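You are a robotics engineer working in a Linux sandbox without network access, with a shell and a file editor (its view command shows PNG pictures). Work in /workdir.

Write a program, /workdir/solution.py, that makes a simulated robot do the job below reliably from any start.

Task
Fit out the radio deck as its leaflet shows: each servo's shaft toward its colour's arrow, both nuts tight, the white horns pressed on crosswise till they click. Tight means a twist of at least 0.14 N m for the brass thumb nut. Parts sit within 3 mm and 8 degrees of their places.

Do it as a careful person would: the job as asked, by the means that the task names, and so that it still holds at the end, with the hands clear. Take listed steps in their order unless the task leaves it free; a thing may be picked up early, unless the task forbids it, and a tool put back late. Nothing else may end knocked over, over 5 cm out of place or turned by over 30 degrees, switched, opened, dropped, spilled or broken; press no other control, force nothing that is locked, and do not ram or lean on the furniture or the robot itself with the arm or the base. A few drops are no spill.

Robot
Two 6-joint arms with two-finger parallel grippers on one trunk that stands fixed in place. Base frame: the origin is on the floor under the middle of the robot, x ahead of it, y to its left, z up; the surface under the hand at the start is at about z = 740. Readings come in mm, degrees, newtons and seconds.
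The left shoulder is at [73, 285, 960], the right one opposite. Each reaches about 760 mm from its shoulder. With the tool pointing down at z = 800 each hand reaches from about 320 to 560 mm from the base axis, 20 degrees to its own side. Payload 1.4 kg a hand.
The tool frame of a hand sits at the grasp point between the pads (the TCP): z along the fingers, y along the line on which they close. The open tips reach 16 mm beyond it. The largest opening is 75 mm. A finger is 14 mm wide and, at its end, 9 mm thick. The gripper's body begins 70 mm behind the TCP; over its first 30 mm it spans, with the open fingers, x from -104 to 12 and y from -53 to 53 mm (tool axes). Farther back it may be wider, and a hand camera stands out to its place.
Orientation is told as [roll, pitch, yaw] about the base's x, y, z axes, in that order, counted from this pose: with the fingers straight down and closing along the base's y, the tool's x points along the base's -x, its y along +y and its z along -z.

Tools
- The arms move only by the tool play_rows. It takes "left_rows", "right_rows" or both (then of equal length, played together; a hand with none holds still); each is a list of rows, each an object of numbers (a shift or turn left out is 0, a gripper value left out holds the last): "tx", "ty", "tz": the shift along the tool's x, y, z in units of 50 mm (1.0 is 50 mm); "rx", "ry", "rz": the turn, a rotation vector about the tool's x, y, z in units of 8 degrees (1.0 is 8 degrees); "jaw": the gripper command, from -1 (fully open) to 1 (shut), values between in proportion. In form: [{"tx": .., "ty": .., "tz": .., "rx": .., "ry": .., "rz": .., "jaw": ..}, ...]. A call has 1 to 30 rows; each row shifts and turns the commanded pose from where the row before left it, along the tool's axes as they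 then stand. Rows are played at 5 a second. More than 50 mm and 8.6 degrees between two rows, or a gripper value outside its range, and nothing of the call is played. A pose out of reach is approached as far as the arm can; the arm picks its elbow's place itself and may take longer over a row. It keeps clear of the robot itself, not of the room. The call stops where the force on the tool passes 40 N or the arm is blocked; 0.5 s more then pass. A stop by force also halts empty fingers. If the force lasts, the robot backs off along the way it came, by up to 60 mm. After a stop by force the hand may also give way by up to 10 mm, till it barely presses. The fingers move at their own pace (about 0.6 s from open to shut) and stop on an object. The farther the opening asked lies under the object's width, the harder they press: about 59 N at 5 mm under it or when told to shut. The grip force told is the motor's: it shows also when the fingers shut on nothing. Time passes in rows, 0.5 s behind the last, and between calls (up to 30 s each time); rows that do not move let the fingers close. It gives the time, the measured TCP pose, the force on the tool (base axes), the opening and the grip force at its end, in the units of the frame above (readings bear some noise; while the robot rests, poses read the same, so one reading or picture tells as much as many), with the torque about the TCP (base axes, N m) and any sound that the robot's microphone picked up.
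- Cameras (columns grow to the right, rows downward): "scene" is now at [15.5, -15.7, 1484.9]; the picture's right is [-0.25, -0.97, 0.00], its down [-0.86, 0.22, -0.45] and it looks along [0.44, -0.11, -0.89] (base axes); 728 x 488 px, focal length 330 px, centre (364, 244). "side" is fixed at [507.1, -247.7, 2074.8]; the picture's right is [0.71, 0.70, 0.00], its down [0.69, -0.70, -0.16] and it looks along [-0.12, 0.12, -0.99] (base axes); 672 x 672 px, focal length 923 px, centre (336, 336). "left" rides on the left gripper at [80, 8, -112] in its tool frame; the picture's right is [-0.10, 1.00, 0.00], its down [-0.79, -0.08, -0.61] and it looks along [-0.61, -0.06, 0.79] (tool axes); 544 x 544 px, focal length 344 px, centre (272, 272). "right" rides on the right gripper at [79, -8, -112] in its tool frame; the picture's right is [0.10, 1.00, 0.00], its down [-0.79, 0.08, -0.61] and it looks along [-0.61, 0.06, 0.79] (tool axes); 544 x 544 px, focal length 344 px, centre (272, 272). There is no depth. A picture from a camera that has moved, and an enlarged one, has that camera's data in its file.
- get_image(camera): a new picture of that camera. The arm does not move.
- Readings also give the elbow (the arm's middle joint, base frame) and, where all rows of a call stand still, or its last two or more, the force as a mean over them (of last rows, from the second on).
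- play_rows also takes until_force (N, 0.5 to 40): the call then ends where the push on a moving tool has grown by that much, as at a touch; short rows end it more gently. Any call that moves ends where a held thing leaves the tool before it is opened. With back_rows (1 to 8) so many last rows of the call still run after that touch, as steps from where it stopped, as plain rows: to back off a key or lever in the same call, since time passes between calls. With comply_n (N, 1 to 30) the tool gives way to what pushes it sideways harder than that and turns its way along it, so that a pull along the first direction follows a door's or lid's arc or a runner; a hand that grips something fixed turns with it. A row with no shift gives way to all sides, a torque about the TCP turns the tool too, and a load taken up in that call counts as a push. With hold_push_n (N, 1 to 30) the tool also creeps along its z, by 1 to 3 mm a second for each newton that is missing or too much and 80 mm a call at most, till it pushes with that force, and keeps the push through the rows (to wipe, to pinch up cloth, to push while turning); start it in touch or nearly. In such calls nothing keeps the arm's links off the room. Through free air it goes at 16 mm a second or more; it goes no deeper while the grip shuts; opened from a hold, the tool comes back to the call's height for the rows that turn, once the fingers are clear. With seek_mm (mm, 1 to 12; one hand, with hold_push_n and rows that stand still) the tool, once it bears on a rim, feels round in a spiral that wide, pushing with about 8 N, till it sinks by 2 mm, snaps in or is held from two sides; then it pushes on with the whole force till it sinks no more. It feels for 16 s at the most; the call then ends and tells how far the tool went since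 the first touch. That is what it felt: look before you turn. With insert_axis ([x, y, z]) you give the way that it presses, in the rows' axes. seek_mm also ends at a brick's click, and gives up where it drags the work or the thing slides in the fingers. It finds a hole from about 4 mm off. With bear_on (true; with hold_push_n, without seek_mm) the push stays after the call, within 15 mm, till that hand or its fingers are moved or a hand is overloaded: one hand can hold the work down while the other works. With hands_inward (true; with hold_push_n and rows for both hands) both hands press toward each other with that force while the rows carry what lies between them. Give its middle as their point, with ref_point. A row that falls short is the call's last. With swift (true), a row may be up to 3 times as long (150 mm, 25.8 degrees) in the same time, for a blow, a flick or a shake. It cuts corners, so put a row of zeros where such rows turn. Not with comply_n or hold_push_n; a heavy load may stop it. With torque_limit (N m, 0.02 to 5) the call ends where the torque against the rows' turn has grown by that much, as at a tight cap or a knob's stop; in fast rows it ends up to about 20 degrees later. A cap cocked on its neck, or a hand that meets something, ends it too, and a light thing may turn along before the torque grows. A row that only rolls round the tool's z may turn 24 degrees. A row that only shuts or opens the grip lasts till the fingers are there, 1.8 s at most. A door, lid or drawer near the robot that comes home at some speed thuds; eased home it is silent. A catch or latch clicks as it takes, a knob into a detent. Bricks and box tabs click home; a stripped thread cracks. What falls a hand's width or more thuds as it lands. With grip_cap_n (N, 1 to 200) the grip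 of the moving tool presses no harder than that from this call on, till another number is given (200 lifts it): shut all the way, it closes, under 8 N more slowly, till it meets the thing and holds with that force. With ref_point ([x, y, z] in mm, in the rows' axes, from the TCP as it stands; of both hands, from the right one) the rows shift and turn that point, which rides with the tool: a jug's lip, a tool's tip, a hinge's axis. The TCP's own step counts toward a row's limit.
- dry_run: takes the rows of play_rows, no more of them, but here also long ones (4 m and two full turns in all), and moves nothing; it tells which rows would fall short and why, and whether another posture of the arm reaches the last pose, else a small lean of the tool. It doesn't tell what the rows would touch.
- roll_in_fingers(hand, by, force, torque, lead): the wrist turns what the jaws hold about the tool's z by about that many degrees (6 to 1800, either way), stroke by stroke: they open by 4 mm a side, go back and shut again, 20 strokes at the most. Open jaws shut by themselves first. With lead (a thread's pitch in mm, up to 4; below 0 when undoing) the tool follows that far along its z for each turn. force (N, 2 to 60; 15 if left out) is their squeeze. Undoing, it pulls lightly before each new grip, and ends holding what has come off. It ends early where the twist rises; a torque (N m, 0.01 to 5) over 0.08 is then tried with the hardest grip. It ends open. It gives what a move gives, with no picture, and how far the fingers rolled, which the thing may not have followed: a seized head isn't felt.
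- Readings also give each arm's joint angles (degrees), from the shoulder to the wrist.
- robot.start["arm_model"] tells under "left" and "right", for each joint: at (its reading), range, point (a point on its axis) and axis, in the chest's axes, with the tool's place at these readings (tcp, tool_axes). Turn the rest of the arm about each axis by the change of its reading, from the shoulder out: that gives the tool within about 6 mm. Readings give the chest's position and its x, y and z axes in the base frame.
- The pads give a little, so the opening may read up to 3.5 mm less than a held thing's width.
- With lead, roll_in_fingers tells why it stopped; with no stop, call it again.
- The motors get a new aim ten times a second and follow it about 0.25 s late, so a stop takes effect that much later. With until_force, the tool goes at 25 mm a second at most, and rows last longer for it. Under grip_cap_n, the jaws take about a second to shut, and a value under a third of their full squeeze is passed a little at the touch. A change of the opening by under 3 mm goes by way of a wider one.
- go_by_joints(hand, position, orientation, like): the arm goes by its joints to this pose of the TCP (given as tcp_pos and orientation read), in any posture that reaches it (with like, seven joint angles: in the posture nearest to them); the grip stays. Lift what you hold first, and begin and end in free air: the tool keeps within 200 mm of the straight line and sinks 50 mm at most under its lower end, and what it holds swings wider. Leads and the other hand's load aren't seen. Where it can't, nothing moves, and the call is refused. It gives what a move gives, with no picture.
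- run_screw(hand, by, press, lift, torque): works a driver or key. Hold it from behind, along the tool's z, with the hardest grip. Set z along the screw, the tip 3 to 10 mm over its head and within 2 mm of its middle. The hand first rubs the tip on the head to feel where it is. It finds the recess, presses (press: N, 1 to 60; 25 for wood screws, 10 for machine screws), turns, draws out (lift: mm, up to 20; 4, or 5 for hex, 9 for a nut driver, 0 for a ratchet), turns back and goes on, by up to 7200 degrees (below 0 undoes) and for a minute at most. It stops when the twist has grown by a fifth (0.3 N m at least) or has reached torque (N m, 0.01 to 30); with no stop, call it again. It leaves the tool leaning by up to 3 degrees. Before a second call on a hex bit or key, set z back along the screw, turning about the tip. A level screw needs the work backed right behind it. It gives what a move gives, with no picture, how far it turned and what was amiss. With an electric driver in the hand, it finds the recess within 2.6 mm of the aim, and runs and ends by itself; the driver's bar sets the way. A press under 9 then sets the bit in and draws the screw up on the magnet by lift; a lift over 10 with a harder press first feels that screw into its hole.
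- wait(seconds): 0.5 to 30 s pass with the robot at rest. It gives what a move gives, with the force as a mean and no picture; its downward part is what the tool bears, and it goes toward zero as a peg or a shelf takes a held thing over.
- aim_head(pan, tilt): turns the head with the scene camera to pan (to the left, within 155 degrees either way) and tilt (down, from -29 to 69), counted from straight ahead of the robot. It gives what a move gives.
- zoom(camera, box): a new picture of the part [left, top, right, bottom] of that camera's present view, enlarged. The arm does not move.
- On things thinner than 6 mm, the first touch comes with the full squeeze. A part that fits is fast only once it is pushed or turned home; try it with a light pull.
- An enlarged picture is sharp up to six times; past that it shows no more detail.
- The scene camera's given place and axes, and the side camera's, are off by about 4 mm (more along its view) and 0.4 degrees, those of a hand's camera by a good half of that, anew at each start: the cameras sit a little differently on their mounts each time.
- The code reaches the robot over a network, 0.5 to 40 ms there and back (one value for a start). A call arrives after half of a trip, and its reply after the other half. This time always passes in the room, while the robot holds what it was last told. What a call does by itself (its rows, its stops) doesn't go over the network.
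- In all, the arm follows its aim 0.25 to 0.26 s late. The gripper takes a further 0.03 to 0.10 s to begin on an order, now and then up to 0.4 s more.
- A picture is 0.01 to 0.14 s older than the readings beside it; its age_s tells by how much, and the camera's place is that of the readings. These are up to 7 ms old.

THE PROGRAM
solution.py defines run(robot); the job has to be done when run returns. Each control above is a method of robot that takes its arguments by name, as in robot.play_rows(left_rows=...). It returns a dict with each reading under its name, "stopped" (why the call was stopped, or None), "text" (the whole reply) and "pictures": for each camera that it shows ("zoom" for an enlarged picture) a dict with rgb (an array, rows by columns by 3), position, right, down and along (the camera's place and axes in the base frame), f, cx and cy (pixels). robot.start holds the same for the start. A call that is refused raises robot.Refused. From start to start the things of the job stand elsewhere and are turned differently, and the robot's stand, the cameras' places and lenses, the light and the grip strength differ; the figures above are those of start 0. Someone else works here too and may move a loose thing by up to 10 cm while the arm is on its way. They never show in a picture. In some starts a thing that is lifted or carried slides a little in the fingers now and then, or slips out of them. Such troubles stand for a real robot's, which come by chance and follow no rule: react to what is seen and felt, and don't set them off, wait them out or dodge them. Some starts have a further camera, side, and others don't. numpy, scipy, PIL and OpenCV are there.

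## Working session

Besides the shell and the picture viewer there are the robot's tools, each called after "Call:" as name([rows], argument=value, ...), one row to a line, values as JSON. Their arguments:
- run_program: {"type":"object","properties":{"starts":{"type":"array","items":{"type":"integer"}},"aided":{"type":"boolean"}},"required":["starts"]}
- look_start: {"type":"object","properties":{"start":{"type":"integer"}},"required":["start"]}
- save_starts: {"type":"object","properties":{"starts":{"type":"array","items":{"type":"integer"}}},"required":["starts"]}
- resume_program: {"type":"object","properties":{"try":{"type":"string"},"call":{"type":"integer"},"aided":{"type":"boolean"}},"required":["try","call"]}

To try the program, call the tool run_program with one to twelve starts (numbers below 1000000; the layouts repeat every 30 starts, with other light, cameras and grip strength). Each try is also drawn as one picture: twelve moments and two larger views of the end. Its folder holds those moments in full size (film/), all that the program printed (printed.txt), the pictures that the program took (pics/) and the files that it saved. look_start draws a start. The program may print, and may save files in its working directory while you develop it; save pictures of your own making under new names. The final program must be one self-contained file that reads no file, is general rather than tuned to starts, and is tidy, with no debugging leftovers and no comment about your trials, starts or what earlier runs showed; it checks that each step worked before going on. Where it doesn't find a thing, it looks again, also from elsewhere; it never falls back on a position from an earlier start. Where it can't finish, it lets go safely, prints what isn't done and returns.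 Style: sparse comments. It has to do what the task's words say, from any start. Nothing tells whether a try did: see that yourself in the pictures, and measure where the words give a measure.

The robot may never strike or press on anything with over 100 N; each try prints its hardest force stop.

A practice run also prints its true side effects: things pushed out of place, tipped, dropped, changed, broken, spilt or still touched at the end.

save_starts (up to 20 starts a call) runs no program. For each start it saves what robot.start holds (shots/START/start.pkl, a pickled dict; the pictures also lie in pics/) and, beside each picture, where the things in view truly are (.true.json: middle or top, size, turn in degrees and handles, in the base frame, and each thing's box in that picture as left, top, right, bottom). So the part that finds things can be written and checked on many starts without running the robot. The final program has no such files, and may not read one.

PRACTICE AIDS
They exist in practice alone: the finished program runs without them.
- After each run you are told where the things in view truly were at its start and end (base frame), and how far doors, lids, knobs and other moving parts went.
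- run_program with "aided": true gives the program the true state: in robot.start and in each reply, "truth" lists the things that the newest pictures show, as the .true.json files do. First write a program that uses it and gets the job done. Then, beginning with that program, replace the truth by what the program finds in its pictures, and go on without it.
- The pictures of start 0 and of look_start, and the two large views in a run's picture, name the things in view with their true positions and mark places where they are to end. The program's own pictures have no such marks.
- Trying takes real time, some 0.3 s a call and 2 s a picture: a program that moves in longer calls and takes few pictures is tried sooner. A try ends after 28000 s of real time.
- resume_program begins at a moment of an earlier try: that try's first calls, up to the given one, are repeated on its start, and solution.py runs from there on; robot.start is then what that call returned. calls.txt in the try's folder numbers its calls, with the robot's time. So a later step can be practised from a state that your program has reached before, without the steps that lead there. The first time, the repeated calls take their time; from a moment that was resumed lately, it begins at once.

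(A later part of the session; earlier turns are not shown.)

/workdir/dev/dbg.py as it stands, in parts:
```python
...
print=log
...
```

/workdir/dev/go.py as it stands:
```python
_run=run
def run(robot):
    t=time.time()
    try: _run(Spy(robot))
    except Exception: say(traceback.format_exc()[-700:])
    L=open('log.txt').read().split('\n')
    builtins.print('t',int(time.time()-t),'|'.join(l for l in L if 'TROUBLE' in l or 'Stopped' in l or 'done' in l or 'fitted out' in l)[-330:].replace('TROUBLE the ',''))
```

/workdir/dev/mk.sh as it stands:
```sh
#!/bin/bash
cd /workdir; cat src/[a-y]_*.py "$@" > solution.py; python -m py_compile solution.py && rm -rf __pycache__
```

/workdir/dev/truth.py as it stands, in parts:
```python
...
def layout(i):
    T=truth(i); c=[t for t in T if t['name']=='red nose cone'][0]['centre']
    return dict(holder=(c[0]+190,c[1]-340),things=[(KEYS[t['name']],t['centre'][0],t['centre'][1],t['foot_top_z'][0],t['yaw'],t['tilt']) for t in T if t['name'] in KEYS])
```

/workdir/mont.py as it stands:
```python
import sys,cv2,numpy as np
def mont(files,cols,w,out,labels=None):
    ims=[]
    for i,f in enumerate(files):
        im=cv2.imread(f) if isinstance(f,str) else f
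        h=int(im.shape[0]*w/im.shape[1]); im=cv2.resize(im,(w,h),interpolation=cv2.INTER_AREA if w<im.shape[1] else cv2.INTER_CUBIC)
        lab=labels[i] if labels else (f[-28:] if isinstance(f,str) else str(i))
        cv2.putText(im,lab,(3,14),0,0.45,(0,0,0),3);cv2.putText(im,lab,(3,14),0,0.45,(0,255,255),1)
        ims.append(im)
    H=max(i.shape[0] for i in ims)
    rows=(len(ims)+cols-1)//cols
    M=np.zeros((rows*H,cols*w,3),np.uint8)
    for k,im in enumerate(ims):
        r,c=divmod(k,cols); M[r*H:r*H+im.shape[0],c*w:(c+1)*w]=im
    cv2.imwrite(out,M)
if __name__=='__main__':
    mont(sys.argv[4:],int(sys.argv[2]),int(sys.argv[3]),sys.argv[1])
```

```bash
cd /workdir/dev; python - <<'EOF'
from truth import layout
print([t for t in layout(8)['things'] if t[0]=='horn'])
EOF
cd /workdir; cp -r src old/src_030; dev/mk.sh dev/dbg.py dev/go.py
```

```text
[('horn', 400.0, -294.0, 740.0, -71.0, 0), ('horn', 423.0, -247.0, 737.0, 132.0, 90), ('horn', 443.0, 40.0, 740.0, -12.0, 0)]
```

Call:
run_program(starts=[4,5,6,8,15,17,19,29,7,20,24,27])

```text
start 4: the program ran to its end; ended at 1516 s after 945 calls; force stops 0; side effects: none; picture: runs/030_start4/film.png
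truly, at the start (base frame, mm): plywood deck middle [375.0, -179.0, 781.0], turned 88.0 degrees; red servo middle [583.0, 38.0, 763.0], turned 18.0 degrees; yellow servo middle [377.0, 30.0, 763.0], turned -171.0 degrees; green servo middle [507.0, -187.0, 763.0], turned 31.0 degrees; blue radio battery middle [440.0, -368.0, 752.0], turned 25.0 degrees; grey receiver middle [566.0, -410.0, 752.0], turned 23.0 degrees; black clamp strap middle [555.0, -264.0, 747.0], turned -68.0 degrees; white servo horn middle [498.0, 67.0, 745.0], turned -154.0 degrees; white servo horn middle [556.0, -268.0, 759.0], turned 125.0 degrees; white servo horn middle [578.0, -343.0, 745.0], turned -113.0 degrees; brass thumb nut middle [515.0, -353.0, 745.0], turned -136.0 degrees; brass thumb nut middle [350.0, -346.0, 745.0], turned 71.0 degrees; red nose cone middle [400.0, 240.0, 871.0], turned -90.0 degrees; broken black propeller middle [400.0, 250.0, 843.0], turned -90.0 degrees; horn holder middle [590.0, -100.0, 748.0], turned -90.0 degrees; orange propeller middle [565.0, 230.0, 771.0], turned -90.0 degrees
truly, at the end (base frame, mm): plywood deck middle [375.0, -178.0, 781.0], turned 88.0 degrees; red servo middle [373.0, -250.0, 781.0], turned 88.0 degrees; yellow servo middle [374.0, -208.0, 781.0], turned -92.0 degrees; green servo middle [375.0, -167.0, 781.0], turned 88.0 degrees; blue radio battery middle [396.0, -111.0, 796.0], turned -92.0 degrees; grey receiver middle [358.0, -110.0, 796.0], turned -92.0 degrees; black clamp strap middle [377.0, -109.0, 815.0], turned -92.0 degrees; white servo horn middle [363.0, -249.0, 804.0], turned 87.0 degrees; white servo horn middle [365.0, -166.0, 804.0], turned 88.0 degrees; white servo horn middle [384.0, -208.0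, 804.0], turned -91.0 degrees; brass thumb nut middle [425.0, -112.0, 819.0], turned 96.0 degrees; brass thumb nut middle [329.0, -109.0, 819.0], turned 157.0 degrees
t 3130 129 right arm was stopped on its way|945 The radio deck is fitted out.

start 5: the program ran to its end; ended at 11357 s after 3080 calls; force stops 1, the hardest at 40 N; side effects: none; picture: runs/030_start5/film.png
truly, at the start (base frame, mm): plywood deck middle [410.0, -172.0, 781.0], turned -97.0 degrees; red servo middle [602.0, 43.0, 763.0], turned 90.0 degrees; yellow servo middle [447.0, 14.0, 763.0], turned 155.0 degrees; green servo middle [536.0, -45.0, 763.0], turned -170.0 degrees; blue radio battery middle [489.0, -339.0, 752.0], turned -31.0 degrees; grey receiver middle [562.0, -371.0, 752.0], turned -111.0 degrees; black clamp strap middle [566.0, -194.0, 747.0], turned -31.0 degrees; white servo horn middle [540.0, -157.0, 745.0], turned -60.0 degrees; white servo horn middle [639.0, -315.0, 745.0], turned -34.0 degrees; white servo horn middle [525.0, 43.0, 745.0], turned -139.0 degrees; brass thumb nut middle [356.0, -384.0, 745.0], turned 89.0 degrees; brass thumb nut middle [510.0, -407.0, 745.0], turned -71.0 degrees; red nose cone middle [450.0, 240.0, 871.0], turned -90.0 degrees; broken black propeller middle [450.0, 250.0, 843.0], turned -90.0 degrees; horn holder middle [640.0, -100.0, 748.0], turned -90.0 degrees; orange propeller middle [615.0, 230.0, 771.0], turned -90.0 degrees
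truly, at the end (base frame, mm): plywood deck middle [410.0, -172.0, 781.0], turned -97.0 degrees; red servo middle [420.0, -102.0, 781.0], turned -97.0 degrees; yellow servo middle [415.0, -143.0, 781.0], turned 83.0 degrees; green servo middle [409.0, -184.0, 781.0], turned -97.0 degrees; blue radio battery middle [383.0, -237.0, 796.0], turned -97.0 degrees; grey receiver middle [421.0, -243.0, 796.0], turned -97.0 degrees; black clamp strap middle [401.0, -240.0, 815.0], turned -98.0 degrees; white servo horn middle [419.0, -185.0, 804.0], turned -98.0 degrees; white servo horn middle [419.0, -123.0, 790.0], turned 158.0 degrees; white servo horn middle [405.0, -142.0, 804.0], turned 84.0 degrees; brass thumb nut middle [449.0, -246.0, 819.0], turned 153.0 degrees; brass thumb nut middle [354.0, -234.0, 819.0], turned 148.0 degrees
t 21012 orn was found|2247 TROUBLE no horn was found|2366 TROUBLE no horn was found|2489 TROUBLE no horn was found|2609 TROUBLE no horn was found|2724 TROUBLE no horn was found|2837 TROUBLE no horn was found|2958 TROUBLE no horn was found|3076 TROUBLE no horn was found|3076 Stopped: no horn was found|3080 Not done: horn on the red servo

start 6: the program ran to its end; ended at 3759 s after 2171 calls; force stops 0; side effects: none; picture: runs/030_start6/film.png
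truly, at the start (base frame, mm): plywood deck middle [425.0, -170.0, 781.0], turned -90.0 degrees; red servo middle [462.0, 75.0, 763.0], turned -164.0 degrees; yellow servo middle [498.0, -14.0, 763.0], turned 73.0 degrees; green servo middle [613.0, 45.0, 763.0], turned 137.0 degrees; blue radio battery middle [320.0, -188.0, 752.0], turned -76.0 degrees; grey receiver middle [636.0, -392.0, 752.0], turned -140.0 degrees; black clamp strap middle [574.0, -236.0, 747.0], turned -82.0 degrees; white servo horn middle [563.0, -112.0, 745.0], turned 1.0 degrees; white servo horn middle [524.0, -242.0, 751.0], turned 90.0 degrees; white servo horn middle [523.0, -296.0, 745.0], turned -141.0 degrees; brass thumb nut middle [569.0, -394.0, 745.0], turned 29.0 degrees; brass thumb nut middle [453.0, -324.0, 745.0], turned -75.0 degrees; red nose cone middle [450.0, 240.0, 871.0], turned -90.0 degrees; broken black propeller middle [450.0, 250.0, 843.0], turned -90.0 degrees; orange propeller middle [615.0, 230.0, 771.0], turned -90.0 degrees; propeller holder middle [615.0, 230.0, 759.0], turned -90.0 degrees
truly, at the end (base frame, mm): plywood deck middle [425.0, -170.0, 781.0], turned -90.0 degrees; red servo middle [425.0, -99.0, 781.0], turned -90.0 degrees; yellow servo middle [425.0, -140.0, 781.0], turned 90.0 degrees; green servo middle [426.0, -182.0, 781.0], turned -90.0 degrees; blue radio battery middle [407.0, -239.0, 796.0], turned -90.0 degrees; grey receiver middle [444.0, -238.0, 796.0], turned -91.0 degrees; black clamp strap middle [426.0, -239.0, 815.0], turned -90.0 degrees; white servo horn middle [435.0, -99.0, 804.0], turned -91.0 degrees; white servo horn middle [436.0, -182.0, 804.0], turned 90.0 degrees; white servo horn middle [415.0,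 -140.0, 804.0], turned -88.0 degrees; brass thumb nut middle [377.0, -239.0, 819.0], turned -81.0 degrees; brass thumb nut middle [473.0, -238.0, 819.0], turned -24.0 degrees
t 6919 OUBLE there is less room at the nut than it seemed|2001 horn does not click|2006 horn is not where it was|2027 horn has moved|2042 fingers did not close on the horn|2049 horn has moved|2065 fingers did not close on the horn|2171 The radio deck is fitted out.

start 8: the program ran to its end; ended at 3435 s after 2677 calls; force stops 0; side effects: none; picture: runs/030_start8/film.png
truly, at the start (base frame, mm): plywood deck middle [312.0, -142.0, 781.0], turned -92.0 degrees; red servo middle [463.0, -174.0, 763.0], turned -19.0 degrees; yellow servo middle [469.0, -50.0, 763.0], turned -98.0 degrees; green servo middle [361.0, 30.0, 763.0], turned -51.0 degrees; blue radio battery middle [319.0, -339.0, 752.0], turned 73.0 degrees; grey receiver middle [506.0, -368.0, 752.0], turned 89.0 degrees; black clamp strap middle [495.0, -239.0, 747.0], turned -100.0 degrees; white servo horn middle [400.0, -294.0, 745.0], turned -71.0 degrees; white servo horn middle [423.0, -247.0, 746.0], turned 132.0 degrees; white servo horn middle [443.0, 40.0, 745.0], turned -12.0 degrees; brass thumb nut middle [448.0, -314.0, 745.0], turned -11.0 degrees; brass thumb nut middle [418.0, -415.0, 745.0], turned 8.0 degrees; red nose cone middle [350.0, 240.0, 871.0], turned -90.0 degrees; broken black propeller middle [350.0, 250.0, 843.0], turned -90.0 degrees; orange propeller middle [515.0, 230.0, 771.0], turned -90.0 degrees; propeller holder middle [515.0, 230.0, 759.0], turned -90.0 degrees
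truly, at the end (base frame, mm): plywood deck middle [312.0, -142.0, 781.0], turned -92.0 degrees; red servo middle [314.0, -70.0, 781.0], turned -92.0 degrees; yellow servo middle [313.0, -112.0, 781.0], turned 88.0 degrees; green servo middle [312.0, -154.0, 781.0], turned -92.0 degrees; blue radio battery middle [319.0, -339.0, 752.0], turned 73.0 degrees; grey receiver middle [480.0, -147.0, 752.0], turned -90.0 degrees; black clamp strap middle [495.0, -239.0, 747.0], turned -100.0 degrees; white servo horn middle [400.0, -294.0, 745.0], turned -71.0 degrees; white servo horn middle [423.0, -247.0, 746.0], turned 132.0 degrees; white servo horn middle [443.0, 40.0, 745.0], turned -12.0 degrees; brass thumb nut middle [448.0, -314.0, 745.0], turned -11.0 degrees; brass thumb nut middle [418.0, -415.0, 745.0], turned 8.0 degrees; red nose cone middle [350.0, 240.0, 871.0], turned -90.0 degrees
t 6018 63 receiver could not be brought to hand|2672 fingers do not get down beside the receiver|2672 Stopped: the fingers do not get down beside the receiver|2677 Not done: receiver, battery, strap, nut by the receiver, nut by the battery, horn on the green servo, horn on the yellow servo, horn on the red servo

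start 15: the program ran to its end; ended at 1640 s after 949 calls; force stops 0; side effects: none; picture: runs/030_start15/film.png
truly, at the start (base frame, mm): plywood deck middle [307.0, -152.0, 781.0], turned -98.0 degrees; red servo middle [431.0, -153.0, 763.0], turned -94.0 degrees; yellow servo middle [452.0, -51.0, 763.0], turned -90.0 degrees; green servo middle [437.0, -99.0, 763.0], turned -88.0 degrees; blue radio battery middle [321.0, -313.0, 752.0], turned -33.0 degrees; grey receiver middle [242.0, -366.0, 752.0], turned 94.0 degrees; black clamp strap middle [459.0, -319.0, 747.0], turned -29.0 degrees; white servo horn middle [530.0, 48.0, 745.0], turned 78.0 degrees; white servo horn middle [448.0, 17.0, 745.0], turned 3.0 degrees; white servo horn middle [344.0, 96.0, 745.0], turned 162.0 degrees; brass thumb nut middle [474.0, -407.0, 745.0], turned 92.0 degrees; brass thumb nut middle [525.0, -424.0, 745.0], turned 165.0 degrees; red nose cone middle [350.0, 240.0, 871.0], turned -90.0 degrees; broken black propeller middle [350.0, 250.0, 843.0], turned -90.0 degrees; orange propeller middle [515.0, 230.0, 771.0], turned -90.0 degrees; horn holder middle [540.0, -100.0, 748.0], turned -90.0 degrees
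truly, at the end (base frame, mm): plywood deck middle [308.0, -152.0, 781.0], turned -98.0 degrees; red servo middle [317.0, -80.0, 781.0], turned -97.0 degrees; yellow servo middle [312.0, -122.0, 781.0], turned 83.0 degrees; green servo middle [306.0, -164.0, 781.0], turned -98.0 degrees; blue radio battery middle [280.0, -217.0, 796.0], turned 82.0 degrees; grey receiver middle [318.0, -221.0, 796.0], turned 83.0 degrees; black clamp strap middle [299.0, -220.0, 815.0], turned -98.0 degrees; white servo horn middle [302.0, -121.0, 804.0], turned 82.0 degrees; white servo horn middle [316.0, -165.0, 804.0], turned -96.0 degrees; white servo horn middle [327.0, -82.0, 804.0], turned 82.0 degrees; brass thumb nut middle [346.0, -226.0, 819.0], turned -19.0 degrees; brass thumb nut middle [251.0, -213.0, 819.0], turned -136.0 degrees; red nose cone middle [350.0, 240.0, 871.0], turned -90.0 degrees
t 3329 ot where it was|495 fingers do not get down beside the nut|500 TROUBLE there is less room at the nut than it seemed|506 TROUBLE there is less room at the nut than it seemed|521 fingers do not get down beside the nut|528 TROUBLE there is less room at the nut than it seemed|949 The radio deck is fitted out.

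start 17: the program ran to its end; ended at 1431 s after 896 calls; force stops 0; side effects: none; picture: runs/030_start17/film.png
truly, at the start (base frame, mm): plywood deck middle [475.0, -320.0, 781.0], turned -90.0 degrees; red servo middle [648.0, -490.0, 763.0], turned 145.0 degrees; yellow servo middle [689.0, -97.0, 763.0], turned -122.0 degrees; green servo middle [370.0, -393.0, 763.0], turned -174.0 degrees; blue radio battery middle [423.0, -488.0, 752.0], turned 95.0 degrees; grey receiver middle [527.0, -487.0, 752.0], turned 127.0 degrees; black clamp strap middle [480.0, -69.0, 747.0], turned 159.0 degrees; white servo horn middle [614.0, -226.0, 745.0], turned -87.0 degrees; white servo horn middle [590.0, -298.0, 745.0], turned -56.0 degrees; white servo horn middle [532.0, -572.0, 745.0], turned -124.0 degrees; brass thumb nut middle [673.0, -414.0, 745.0], turned -103.0 degrees; brass thumb nut middle [600.0, -404.0, 745.0], turned 92.0 degrees; red nose cone middle [500.0, 90.0, 871.0], turned -90.0 degrees; broken black propeller middle [500.0, 100.0, 843.0], turned -90.0 degrees
truly, at the end (base frame, mm): plywood deck middle [475.0, -320.0, 781.0], turned -90.0 degrees; red servo middle [476.0, -248.0, 781.0], turned -90.0 degrees; yellow servo middle [476.0, -290.0, 781.0], turned 89.0 degrees; green servo middle [476.0, -332.0, 781.0], turned -90.0 degrees; blue radio battery middle [456.0, -388.0, 796.0], turned 90.0 degrees; grey receiver middle [494.0, -388.0, 796.0], turned 90.0 degrees; black clamp strap middle [474.0, -389.0, 815.0], turned 90.0 degrees; white servo horn middle [486.0, -332.0, 804.0], turned -90.0 degrees; white servo horn middle [466.0, -290.0, 804.0], turned -90.0 degrees; white servo horn middle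 [509.0, -572.0, 745.0], turned 143.0 degrees; brass thumb nut middle [427.0, -388.0, 819.0], turned 58.0 degrees; brass thumb nut middle [523.0, -388.0, 819.0], turned -120.0 degrees
t 2925 rn cannot be reached|882 horn cannot be reached|884 horn cannot be reached|886 horn cannot be reached|888 horn cannot be reached|890 horn cannot be reached|892 horn cannot be reached|892 Stopped: the horn cannot be reached|896 Not done: horn on the red servo

start 19: the program ran to its end; ended at 1450 s after 848 calls; force stops 0; side effects: none; picture: runs/030_start19/film.png
truly, at the start (base frame, mm): plywood deck middle [310.0, -126.0, 781.0], turned -80.0 degrees; red servo middle [373.0, -329.0, 763.0], turned -137.0 degrees; yellow servo middle [355.0, 46.0, 763.0], turned 48.0 degrees; green servo middle [452.0, -119.0, 763.0], turned 44.0 degrees; blue radio battery middle [271.0, -354.0, 752.0], turned -120.0 degrees; grey receiver middle [510.0, -362.0, 752.0], turned -130.0 degrees; black clamp strap middle [446.0, -221.0, 747.0], turned -5.0 degrees; white servo horn middle [440.0, 15.0, 745.0], turned 139.0 degrees; white servo horn middle [459.0, -43.0, 745.0], turned 66.0 degrees; white servo horn middle [511.0, -280.0, 745.0], turned 138.0 degrees; brass thumb nut middle [392.0, -405.0, 745.0], turned 99.0 degrees; brass thumb nut middle [254.0, -422.0, 745.0], turned 130.0 degrees; red nose cone middle [350.0, 240.0, 871.0], turned -90.0 degrees; broken black propeller middle [350.0, 250.0, 843.0], turned -90.0 degrees; horn holder middle [540.0, -100.0, 748.0], turned -90.0 degrees; orange propeller middle [515.0, 230.0, 771.0], turned -90.0 degrees
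truly, at the end (base frame, mm): plywood deck middle [310.0, -126.0, 781.0], turned -80.0 degrees; red servo middle [298.0, -55.0, 781.0], turned -79.0 degrees; yellow servo middle [306.0, -97.0, 781.0], turned 100.0 degrees; green servo middle [313.0, -138.0, 781.0], turned -79.0 degrees; blue radio battery middle [304.0, -197.0, 796.0], turned 101.0 degrees; grey receiver middle [341.0, -190.0, 796.0], turned -80.0 degrees; black clamp strap middle [323.0, -194.0, 815.0], turned -80.0 degrees; white servo horn middle [308.0, -53.0, 804.0], turned 100.0 degrees; white servo horn middle [323.0, -136.0, 804.0], turned 100.0 degrees; white servo horn middle [296.0, -99.0, 804.0], turned 101.0 degrees; brass thumb nut middle [275.0, -202.0, 819.0], turned 59.0 degrees; brass thumb nut middle [370.0, -184.0, 819.0], turned 10.0 degrees; red nose cone middle [350.0, 240.0, 871.0], turned -90.0 degrees
t 2995 140 receiver is not where it was|326 fingers did not close on the nut by the receiver|848 The radio deck is fitted out.

start 29: the program ran to its end; ended at 1981 s after 1521 calls; force stops 0; side effects: none; picture: runs/030_start29/film.png
truly, at the start (base frame, mm): plywood deck middle [259.0, -176.0, 781.0], turned -93.0 degrees; red servo middle [427.0, -8.0, 763.0], turned 168.0 degrees; yellow servo middle [347.0, 34.0, 763.0], turned -131.0 degrees; green servo middle [425.0, -351.0, 763.0], turned 66.0 degrees; blue radio battery middle [273.0, -371.0, 752.0], turned 5.0 degrees; grey receiver middle [344.0, -354.0, 752.0], turned 39.0 degrees; black clamp strap middle [445.0, -253.0, 747.0], turned -108.0 degrees; white servo horn middle [500.0, 36.0, 745.0], turned -28.0 degrees; white servo horn middle [496.0, -240.0, 745.0],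 turned -37.0 degrees; white servo horn middle [368.0, -231.0, 745.0], turned -26.0 degrees; brass thumb nut middle [226.0, -326.0, 745.0], turned 173.0 degrees; brass thumb nut middle [381.0, -143.0, 745.0], turned 132.0 degrees; red nose cone middle [300.0, 240.0, 871.0], turned -90.0 degrees; broken black propeller middle [300.0, 250.0, 843.0], turned -90.0 degrees; horn holder middle [490.0, -100.0, 748.0], turned -90.0 degrees; orange propeller middle [465.0, 230.0, 771.0], turned -90.0 degrees
truly, at the end (base frame, mm): plywood deck middle [259.0, -176.0, 781.0], turned -93.0 degrees; red servo middle [263.0, -104.0, 781.0], turned -93.0 degrees; yellow servo middle [261.0, -146.0, 781.0], turned 87.0 degrees; green servo middle [258.0, -188.0, 781.0], turned -93.0 degrees; blue radio battery middle [237.0, -243.0, 796.0], turned -94.0 degrees; grey receiver middle [274.0, -245.0, 796.0], turned -93.0 degrees; black clamp strap middle [256.0, -244.0, 815.0], turned -93.0 degrees; white servo horn middle [251.0, -145.0, 804.0], turned -90.0 degrees; white servo horn middle [273.0, -104.0, 804.0], turned -92.0 degrees; white servo horn middle [268.0, -188.0, 804.0], turned -93.0 degrees; brass thumb nut middle [207.0, -241.0, 819.0], turned 40.0 degrees; brass thumb nut middle [303.0, -246.0, 819.0], turned -76.0 degrees; red nose cone middle [300.0, 240.0, 871.0], turned -90.0 degrees; broken black propeller middle [300.0, 250.0, 843.0], turned -90.0 degrees
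t 4043 1521 The radio deck is fitted out.

start 7: the program ran to its end; ended at 1325 s after 798 calls; force stops 0; side effects: none; picture: runs/030_start7/film.png
truly, at the start (base frame, mm): plywood deck middle [325.0, -170.0, 781.0], turned -90.0 degrees; red servo middle [477.0, -144.0, 763.0], turned -179.0 degrees; yellow servo middle [464.0, 67.0, 763.0], turned -122.0 degrees; green servo middle [454.0, -17.0, 763.0], turned -77.0 degrees; blue radio battery middle [233.0, -366.0, 752.0], turned -77.0 degrees; grey receiver middle [306.0, -381.0, 752.0], turned 49.0 degrees; black clamp strap middle [494.0, -253.0, 747.0], turned -44.0 degrees; white servo horn middle [475.0, -386.0, 745.0], turned -83.0 degrees; white servo horn middle [405.0, 131.0, 745.0], turned 89.0 degrees; white servo horn middle [471.0, -337.0, 745.0], turned 159.0 degrees; brass thumb nut middle [231.0, -270.0, 745.0], turned 13.0 degrees; brass thumb nut middle [397.0, -347.0, 745.0], turned 40.0 degrees; red nose cone middle [350.0, 240.0, 871.0], turned -90.0 degrees; broken black propeller middle [350.0, 250.0, 843.0], turned -90.0 degrees; horn holder middle [540.0, -100.0, 748.0], turned -90.0 degrees; orange propeller middle [515.0, 230.0, 771.0], turned -90.0 degrees
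truly, at the end (base frame, mm): plywood deck middle [319.0, -165.0, 781.0], turned -86.0 degrees; red servo middle [315.0, -94.0, 781.0], turned -86.0 degrees; yellow servo middle [318.0, -136.0, 781.0], turned 94.0 degrees; green servo middle [321.0, -178.0, 781.0], turned -86.0 degrees; blue radio battery middle [304.0, -234.0, 796.0], turned -86.0 degrees; grey receiver middle [342.0, -232.0, 796.0], turned 94.0 degrees; black clamp strap middle [323.0, -233.0, 815.0], turned -87.0 degrees; white servo horn middle [331.0, -177.0, 804.0], turned -86.0 degrees; white servo horn middle [325.0, -93.0, 804.0], turned 93.0 degrees; white servo horn middle [308.0, -137.0, 804.0], turned -86.0 degrees; brass thumb nut middle [276.0, -236.0, 819.0], turned 19.0 degrees; brass thumb nut middle [372.0, -230.0, 819.0], turned 83.0 degrees; red nose cone middle [350.0, 240.0, 871.0], turned -90.0 degrees
t 2865 798 The radio deck is fitted out.

start 20: the program ran to its end; ended at 1323 s after 855 calls; force stops 0; side effects: none; picture: runs/030_start20/film.png
truly, at the start (base frame, mm): plywood deck middle [264.0, -187.0, 781.0], turned -90.0 degrees; red servo middle [352.0, 83.0, 763.0], turned -126.0 degrees; yellow servo middle [375.0, -2.0, 763.0], turned -73.0 degrees; green servo middle [225.0, -351.0, 763.0], turned -80.0 degrees; blue radio battery middle [441.0, -309.0, 752.0], turned 48.0 degrees; grey receiver middle [427.0, -57.0, 752.0], turned 26.0 degrees; black clamp strap middle [388.0, -160.0, 747.0], turned 33.0 degrees; white servo horn middle [380.0, -242.0, 745.0], turned 80.0 degrees; white servo horn middle [411.0, -170.0, 745.0], turned 45.0 degrees; white servo horn middle [380.0, -288.0, 745.0], turned -15.0 degrees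; brass thumb nut middle [482.0, -238.0, 745.0], turned 174.0 degrees; brass thumb nut middle [398.0, -401.0, 745.0], turned -8.0 degrees; red nose cone middle [300.0, 240.0, 871.0], turned -90.0 degrees; broken black propeller middle [300.0, 250.0, 843.0], turned -90.0 degrees; horn holder middle [490.0, -100.0, 748.0], turned -90.0 degrees; orange propeller middle [465.0, 230.0, 771.0], turned -90.0 degrees
truly, at the end (base frame, mm): plywood deck middle [262.0, -193.0, 781.0], turned -89.0 degrees; red servo middle [261.0, -121.0, 781.0], turned -89.0 degrees; yellow servo middle [262.0, -163.0, 781.0], turned 91.0 degrees; green servo middle [263.0, -204.0, 781.0], turned -89.0 degrees; blue radio battery middle [245.0, -261.0, 796.0], turned 91.0 degrees; grey receiver middle [283.0, -260.0, 796.0], turned 91.0 degrees; black clamp strap middle [264.0, -262.0, 815.0], turned 91.0 degrees; white servo horn middle [252.0, -163.0, 804.0], turned 91.0 degrees; white servo horn middle [271.0, -120.0, 804.0], turned 90.0 degrees; white servo horn middle [273.0, -204.0, 804.0], turned -88.0 degrees; brass thumb nut middle [312.0, -260.0, 819.0], turned -52.0 degrees; brass thumb nut middle [216.0, -262.0, 819.0], turned -144.0 degrees; red nose cone middle [300.0, 240.0, 871.0], turned -90.0 degrees
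t 2905 165 receiver is not where it was|227 battery is not in the fingers as it was|287 fingers did not close on the horn|855 The radio deck is fitted out.

start 24: the program ran to its end; ended at 1308 s after 780 calls; force stops 0; side effects: none; picture: runs/030_start24/film.png
truly, at the start (base frame, mm): plywood deck middle [303.0, -168.0, 781.0], turned -80.0 degrees; red servo middle [364.0, 17.0, 763.0], turned 90.0 degrees; yellow servo middle [497.0, 34.0, 763.0], turned 84.0 degrees; green servo middle [440.0, -171.0, 763.0], turned 75.0 degrees; blue radio battery middle [363.0, -353.0, 752.0], turned -110.0 degrees; grey receiver middle [498.0, -341.0, 752.0], turned -72.0 degrees; black clamp strap middle [511.0, -233.0, 747.0], turned -78.0 degrees; white servo horn middle [437.0, -337.0, 745.0], turned 137.0 degrees; white servo horn middle [420.0, -261.0, 745.0], turned -88.0 degrees; white servo horn middle [545.0, -229.0, 751.0], turned 58.0 degrees; brass thumb nut middle [346.0, -408.0, 745.0], turned -178.0 degrees; brass thumb nut middle [249.0, -321.0, 745.0], turned 35.0 degrees; red nose cone middle [350.0, 240.0, 871.0], turned -90.0 degrees; broken black propeller middle [350.0, 250.0, 843.0], turned -90.0 degrees; horn holder middle [540.0, -100.0, 748.0], turned -90.0 degrees; orange propeller middle [515.0, 230.0, 771.0], turned -90.0 degrees
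truly, at the end (base frame, mm): plywood deck middle [303.0, -168.0, 781.0], turned -80.0 degrees; red servo middle [291.0, -97.0, 781.0], turned -80.0 degrees; yellow servo middle [298.0, -138.0, 781.0], turned 101.0 degrees; green servo middle [305.0, -180.0, 781.0], turned -80.0 degrees; blue radio battery middle [296.0, -238.0, 796.0], turned -80.0 degrees; grey receiver middle [333.0, -231.0, 796.0], turned -79.0 degrees; black clamp strap middle [316.0, -235.0, 815.0], turned -80.0 degrees; white servo horn middle [315.0, -178.0, 804.0], turned 101.0 degrees; white servo horn middle [288.0, -140.0, 804.0], turned -80.0 degrees; white servo horn middle [300.0, -95.0, 804.0], turned -80.0 degrees; brass thumb nut middle [268.0, -243.0, 819.0], turned 68.0 degrees; brass thumb nut middle [362.0, -226.0, 819.0], turned 141.0 degrees; red nose cone middle [350.0, 240.0, 871.0], turned -90.0 degrees
t 2704 780 The radio deck is fitted out.

start 27: the program ran to its end; ended at 1220 s after 759 calls; force stops 0; side effects: none; picture: runs/030_start27/film.png
truly, at the start (base frame, mm): plywood deck middle [315.0, -179.0, 781.0], turned -81.0 degrees; red servo middle [392.0, 80.0, 763.0], turned -47.0 degrees; yellow servo middle [410.0, -9.0, 763.0], turned -179.0 degrees; green servo middle [456.0, -360.0, 763.0], turned -177.0 degrees; blue radio battery middle [306.0, -385.0, 752.0], turned -33.0 degrees; grey receiver middle [516.0, -403.0, 752.0], turned -96.0 degrees; black clamp strap middle [491.0, -231.0, 747.0], turned -117.0 degrees; white servo horn middle [447.0, -153.0, 745.0], turned -70.0 degrees; white servo horn middle [484.0, -93.0, 745.0], turned 103.0 degrees; white servo horn middle [489.0, -156.0, 745.0], turned -115.0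 degrees; brass thumb nut middle [369.0, -364.0, 745.0], turned -51.0 degrees; brass thumb nut middle [536.0, -302.0, 745.0], turned -40.0 degrees; red nose cone middle [350.0, 240.0, 871.0], turned -90.0 degrees; broken black propeller middle [350.0, 250.0, 843.0], turned -90.0 degrees; horn holder middle [540.0, -100.0, 748.0], turned -90.0 degrees; orange propeller middle [515.0, 230.0, 771.0], turned -90.0 degrees
truly, at the end (base frame, mm): plywood deck middle [315.0, -179.0, 781.0], turned -81.0 degrees; red servo middle [303.0, -108.0, 781.0], turned -81.0 degrees; yellow servo middle [311.0, -150.0, 781.0], turned 99.0 degrees; green servo middle [317.0, -191.0, 781.0], turned -81.0 degrees; blue radio battery middle [308.0, -249.0, 796.0], turned -81.0 degrees; grey receiver middle [345.0, -243.0, 796.0], turned -80.0 degrees; black clamp strap middle [327.0, -247.0, 815.0], turned -81.0 degrees; white servo horn middle [327.0, -190.0, 804.0], turned -80.0 degrees; white servo horn middle [301.0, -151.0, 804.0], turned 100.0 degrees; white servo horn middle [313.0, -106.0, 804.0], turned -80.0 degrees; brass thumb nut middle [374.0, -238.0, 819.0], turned 179.0 degrees; brass thumb nut middle [279.0, -254.0, 819.0], turned 90.0 degrees; red nose cone middle [350.0, 240.0, 871.0], turned -90.0 degrees; broken black propeller middle [350.0, 250.0, 843.0], turned -90.0 degrees
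t 2533 759 The radio deck is fitted out.
```

```bash
cd /workdir; cat dev/ev.sh; dev/ev.sh 030_start8 100 40
```

```text
#!/bin/bash
# ev.sh RUN FROM [N]: plans and troubles
grep "== \|TROUBLE" /workdir/runs/$1/log.txt | sed 's/np.float64//; s/\(\.[0-9]\)[0-9][0-9]*/\1/g; s/  */ /g' | awk -v a=$2 '$1>=a' | cut -c1-170 | head -${3:-40}
122 == plan yellow servo 0.2 ('right', 20, 0, (34.0)) [476.2 -62.8 740. 0. 0. 29.9]
161 == plan red servo 0.3 ('right', 20, 0, (34.0)) [ 482.7 -165.7 740. 0. -0. -18.4]
189 == plan receiver inf [] [ 528.4 -361.8 764. 128.8 125.7 0. ]
189 == by relay 56.6
189 == relay receiver right 24 -25 True [ 528.4 -361.8 764. 128.8 125.7 0. ] [466.1 -96.2 769. 99.8 -57.6 83.8]
227 == plan receiver inf [] [463.4 -85.8 764. 45.9 81.3 -45.9]
227 == by relay 11.3
227 == relay receiver right 24 -30 True [463.4 -85.8 764. 45.9 81.3 -45.9] [ 473.9 -127.5 744.2 -7.9 7.9 89.8]
255 == plan receiver 0.6 ('right', 48, 0, (62.0)) [ 476.3 -123.6 740. 0. 0. 90. ]
258 TROUBLE the receiver is not where it was
269 == plan receiver inf [] [ 476.6 -115.8 764. 125.4 129.1 -0. ]
269 == by relay 56.6
269 == relay receiver right 24 45 True [ 476.6 -115.8 764. 125.4 129.1 -0. ] [355.3 63.1 766. 24.8 92.6 -22.7]
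333 == plan receiver inf [] [ 380.2 53.5 764. -110.2 29.8 110.2]
333 == by relay 11.6
333 == relay receiver right 24 -30 True [ 380.2 53.5 764. -110.2 29.8 110.2] [ 473.9 -127.5 744.2 -7.9 7.9 89.8]
357 == plan receiver 4.3 ('right', 48, 10, (62.0)) [ 475.4 -125.3 740. 0. 0. 89.8]
360 TROUBLE the receiver is not where it was
370 == plan receiver inf [] [ 477.3 -119.1 764. 127.2 127.3 -0. ]
370 == by relay 57.3
370 == relay receiver right 24 45 True [ 477.3 -119.1 764. 127.2 127.3 -0. ] [355.3 63.1 766. 24.8 92.6 -22.7]
373 TROUBLE the receiver is not where it was
382 == plan receiver inf [] [ 433.8 -146.6 764. -125.6 128.9 -0. ]
382 == by relay 62.4
382 == relay receiver right 24 40 True [ 433.8 -146.6 764. -125.6 128.9 -0. ] [355.4 63. 767.8 120.7 -32.3 101.3]
443 == plan receiver inf [] [359.3 75. 764. 30.8 86.1 -30.8]
443 == by relay 12.2
443 == relay receiver right 24 -30 True [359.3 75. 764. 30.8 86.1 -30.8] [ 473.9 -127.5 744.2 -7.9 7.9 89.8]
472 == plan receiver 8.5 ('right', 48, 0, (62.0)) [ 475.4 -126. 740. 0. 0. 90. ]
472 == by relay 2.3
472 == relay receiver right 24 0 True [ 475.4 -126. 740. 0. 0. 90. ] [ 473.9 -139.8 740. 0. 0. 90. ]
499 == plan receiver 6.0 ('right', 48, 0, (62.0)) [ 473.4 -139.1 740. 0. 0. 90.2]
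499 == by relay 2.2
499 == relay receiver right 24 0 True [ 473.4 -139.1 740. 0. 0. 90.2] [ 473.9 -139.8 740. 0. 0. 90. ]
524 == plan receiver 6.2 ('right', 48, 0, (62.0)) [ 474.1 -137.7 740. 0. 0. 90. ]
524 == by relay 2.2
524 == relay receiver right 24 0 True [ 474.1 -137.7 740. 0. 0. 90. ] [ 473.9 -139.8 740. 0. 0. 90. ]
550 == plan receiver 6.3 ('right', 48, 0, (62.0)) [ 478.7 -136.8 740. 0. 0. 90.1]
550 == by relay 2.2
550 == relay receiver right 24 0 True [ 478.7 -136.8 740. 0. 0. 90.1] [ 473.9 -139.8 740. 0. 0. 90. ]
```

```bash
cd /workdir; d=runs/030_start8; grep -n "sight receiver" $d/log.txt | awk '{print $1,$4}' | cut -d: -f2 | awk '$1<480{a[$1]=a[$1]" "$2} END{for(k in a) print k,a[k]}' | sort -n | cut -c1-200 | head -40; ls $d/dbg | head -3
```

```text
30  0.71 0.45 0.89 0.39 0.46 0.54 0.33 0.45 0.37 0.37 0.89 0.37 0.88
192  0.99
194  0.94
202  0.84 0.95
206  0.89
223  0.44 0.34 0.30 0.62 0.58 0.51 0.32 0.31 0.30 0.50 0.40 0.44 0.23 0.25 0.24 0.38 0.37 0.37 0.40 0.36 0.38 0.31 0.35 0.31 0.41 0.42 0.39 0.63 0.65 0.44 0.29 0.29 0.29 0.62 0.65 0.44 0.32 0.31 0.31
227  0.47 0.82 0.39 0.82 0.36 0.95 0.93 0.73 0.98 0.93 0.36 0.93 0.37 0.96
230  0.86
232  0.86
240  0.88
244  0.86
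258  0.67
264  0.41
268  0.53 0.47 0.44 0.66 0.52 0.57 0.25 0.27 0.35 0.60 0.60 0.67 0.20 0.26 0.20 0.32 0.31 0.39 0.43 0.33 0.40 0.40 0.35 0.33 0.46 0.35 0.35 0.72 0.72 0.73 0.28 0.28 0.35 0.72 0.72 0.73 0.28 0.29 0.33 
269  0.60 0.32 0.91 0.32 0.77 0.41 0.44 0.38 0.46 0.34 0.93 0.34 0.93 0.93
273  0.89
275  0.94
283  0.98
286  0.95
301  0.21 0.20 0.14 0.12 0.18 0.16 0.17 0.16 0.18 0.17 0.15 0.17 0.15
302  0.17 0.17 0.16 0.25 0.24 0.22 0.14 0.15 0.21 0.30 0.30 0.30 0.09 0.09 0.13 0.15 0.19 0.15 0.21 0.25 0.17 0.10 0.10 0.13 0.18 0.12 0.17 0.30 0.30 0.31 0.15 0.15 0.22 0.31 0.30 0.31 0.15 0.15 0.22
306  0.30 0.44 0.38 0.46 0.48 0.50 0.51 0.59 0.47 0.46 0.42 0.46 0.42
310  0.31 0.27 0.36 0.36 0.17 0.23 0.41 0.41 0.26 0.24 0.27 0.23 0.39 0.39 0.23 0.33 0.25 0.25 0.40 0.40 0.23 0.20 0.39 0.40 0.21 0.20
317  0.54 0.51 0.55 0.57 0.50 0.50 0.50 0.51 0.65 0.59 0.74 0.71 0.43 0.29 0.51 0.54 0.44 0.43 0.46 0.52 0.54 0.53 0.59 0.61 0.53 0.52 0.57 0.60 0.41 0.37 0.40 0.41 0.41 0.40 0.45 0.47 0.45 0.40 0.55 
318  0.19 0.17 0.21 0.18 0.21 0.21 0.33 0.35 0.31 0.24 0.22 0.25 0.26 0.24 0.25 0.33 0.27 0.32 0.38 0.39 0.37 0.23 0.26 0.30 0.35 0.37 0.32 0.27 0.27 0.34 0.32 0.31 0.34 0.25 0.29 0.32 0.32 0.32 0.34
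322  0.24 0.24 0.17 0.16 0.15 0.15 0.29 0.33 0.35 0.47 0.43 0.41 0.22 0.26 0.23 0.27 0.32 0.31 0.31 0.34 0.36 0.26 0.27 0.29 0.36 0.36 0.39 0.44 0.43 0.46 0.34 0.36 0.35 0.45 0.43 0.46 0.33 0.36 0.35
327  0.16 0.17 0.19 0.23 0.13 0.29 0.29 0.20 0.17 0.27 0.21 0.25 0.21
331  0.22 0.26 0.36 0.24 0.35 0.40 0.45 0.38 0.29 0.28 0.35 0.27 0.35
332  0.33 0.24 0.39 0.32 0.31 0.43 0.43 0.52 0.49 0.31 0.49 0.31 0.49
333  0.35 0.27 0.53 0.28 0.39 0.96 0.69 0.98 0.79 0.35 0.54 0.36 0.54 0.95
336  0.95
338  0.96
345  0.96
348  0.95
360  0.57
365  0.58
369  0.53 0.48 0.43 0.68 0.53 0.58 0.28 0.30 0.35 0.67 0.60 0.68 0.19 0.29 0.26 0.49 0.27 0.34 0.49 0.50 0.40 0.37 0.34 0.34 0.59 0.34 0.40 0.71 0.72 0.73 0.29 0.34 0.35 0.71 0.72 0.73 0.30 0.34 0.34 
370  0.64 0.33 0.92 0.35 0.81 0.46 0.44 0.40 0.38 0.35 0.96 0.36 0.95 0.94
373  0.20
378  0.56
001.jpg
008.jpg
009.jpg
```

```bash
cd /workdir; d=runs/030_start8/dbg; python mont.py /tmp/m.png 4 360 $d/r030.png $d/r192.png $d/r227.png $d/r258.png $d/r269.png $d/r333.png $d/r360.png $d/r370.png
```

```text
(no output)
```

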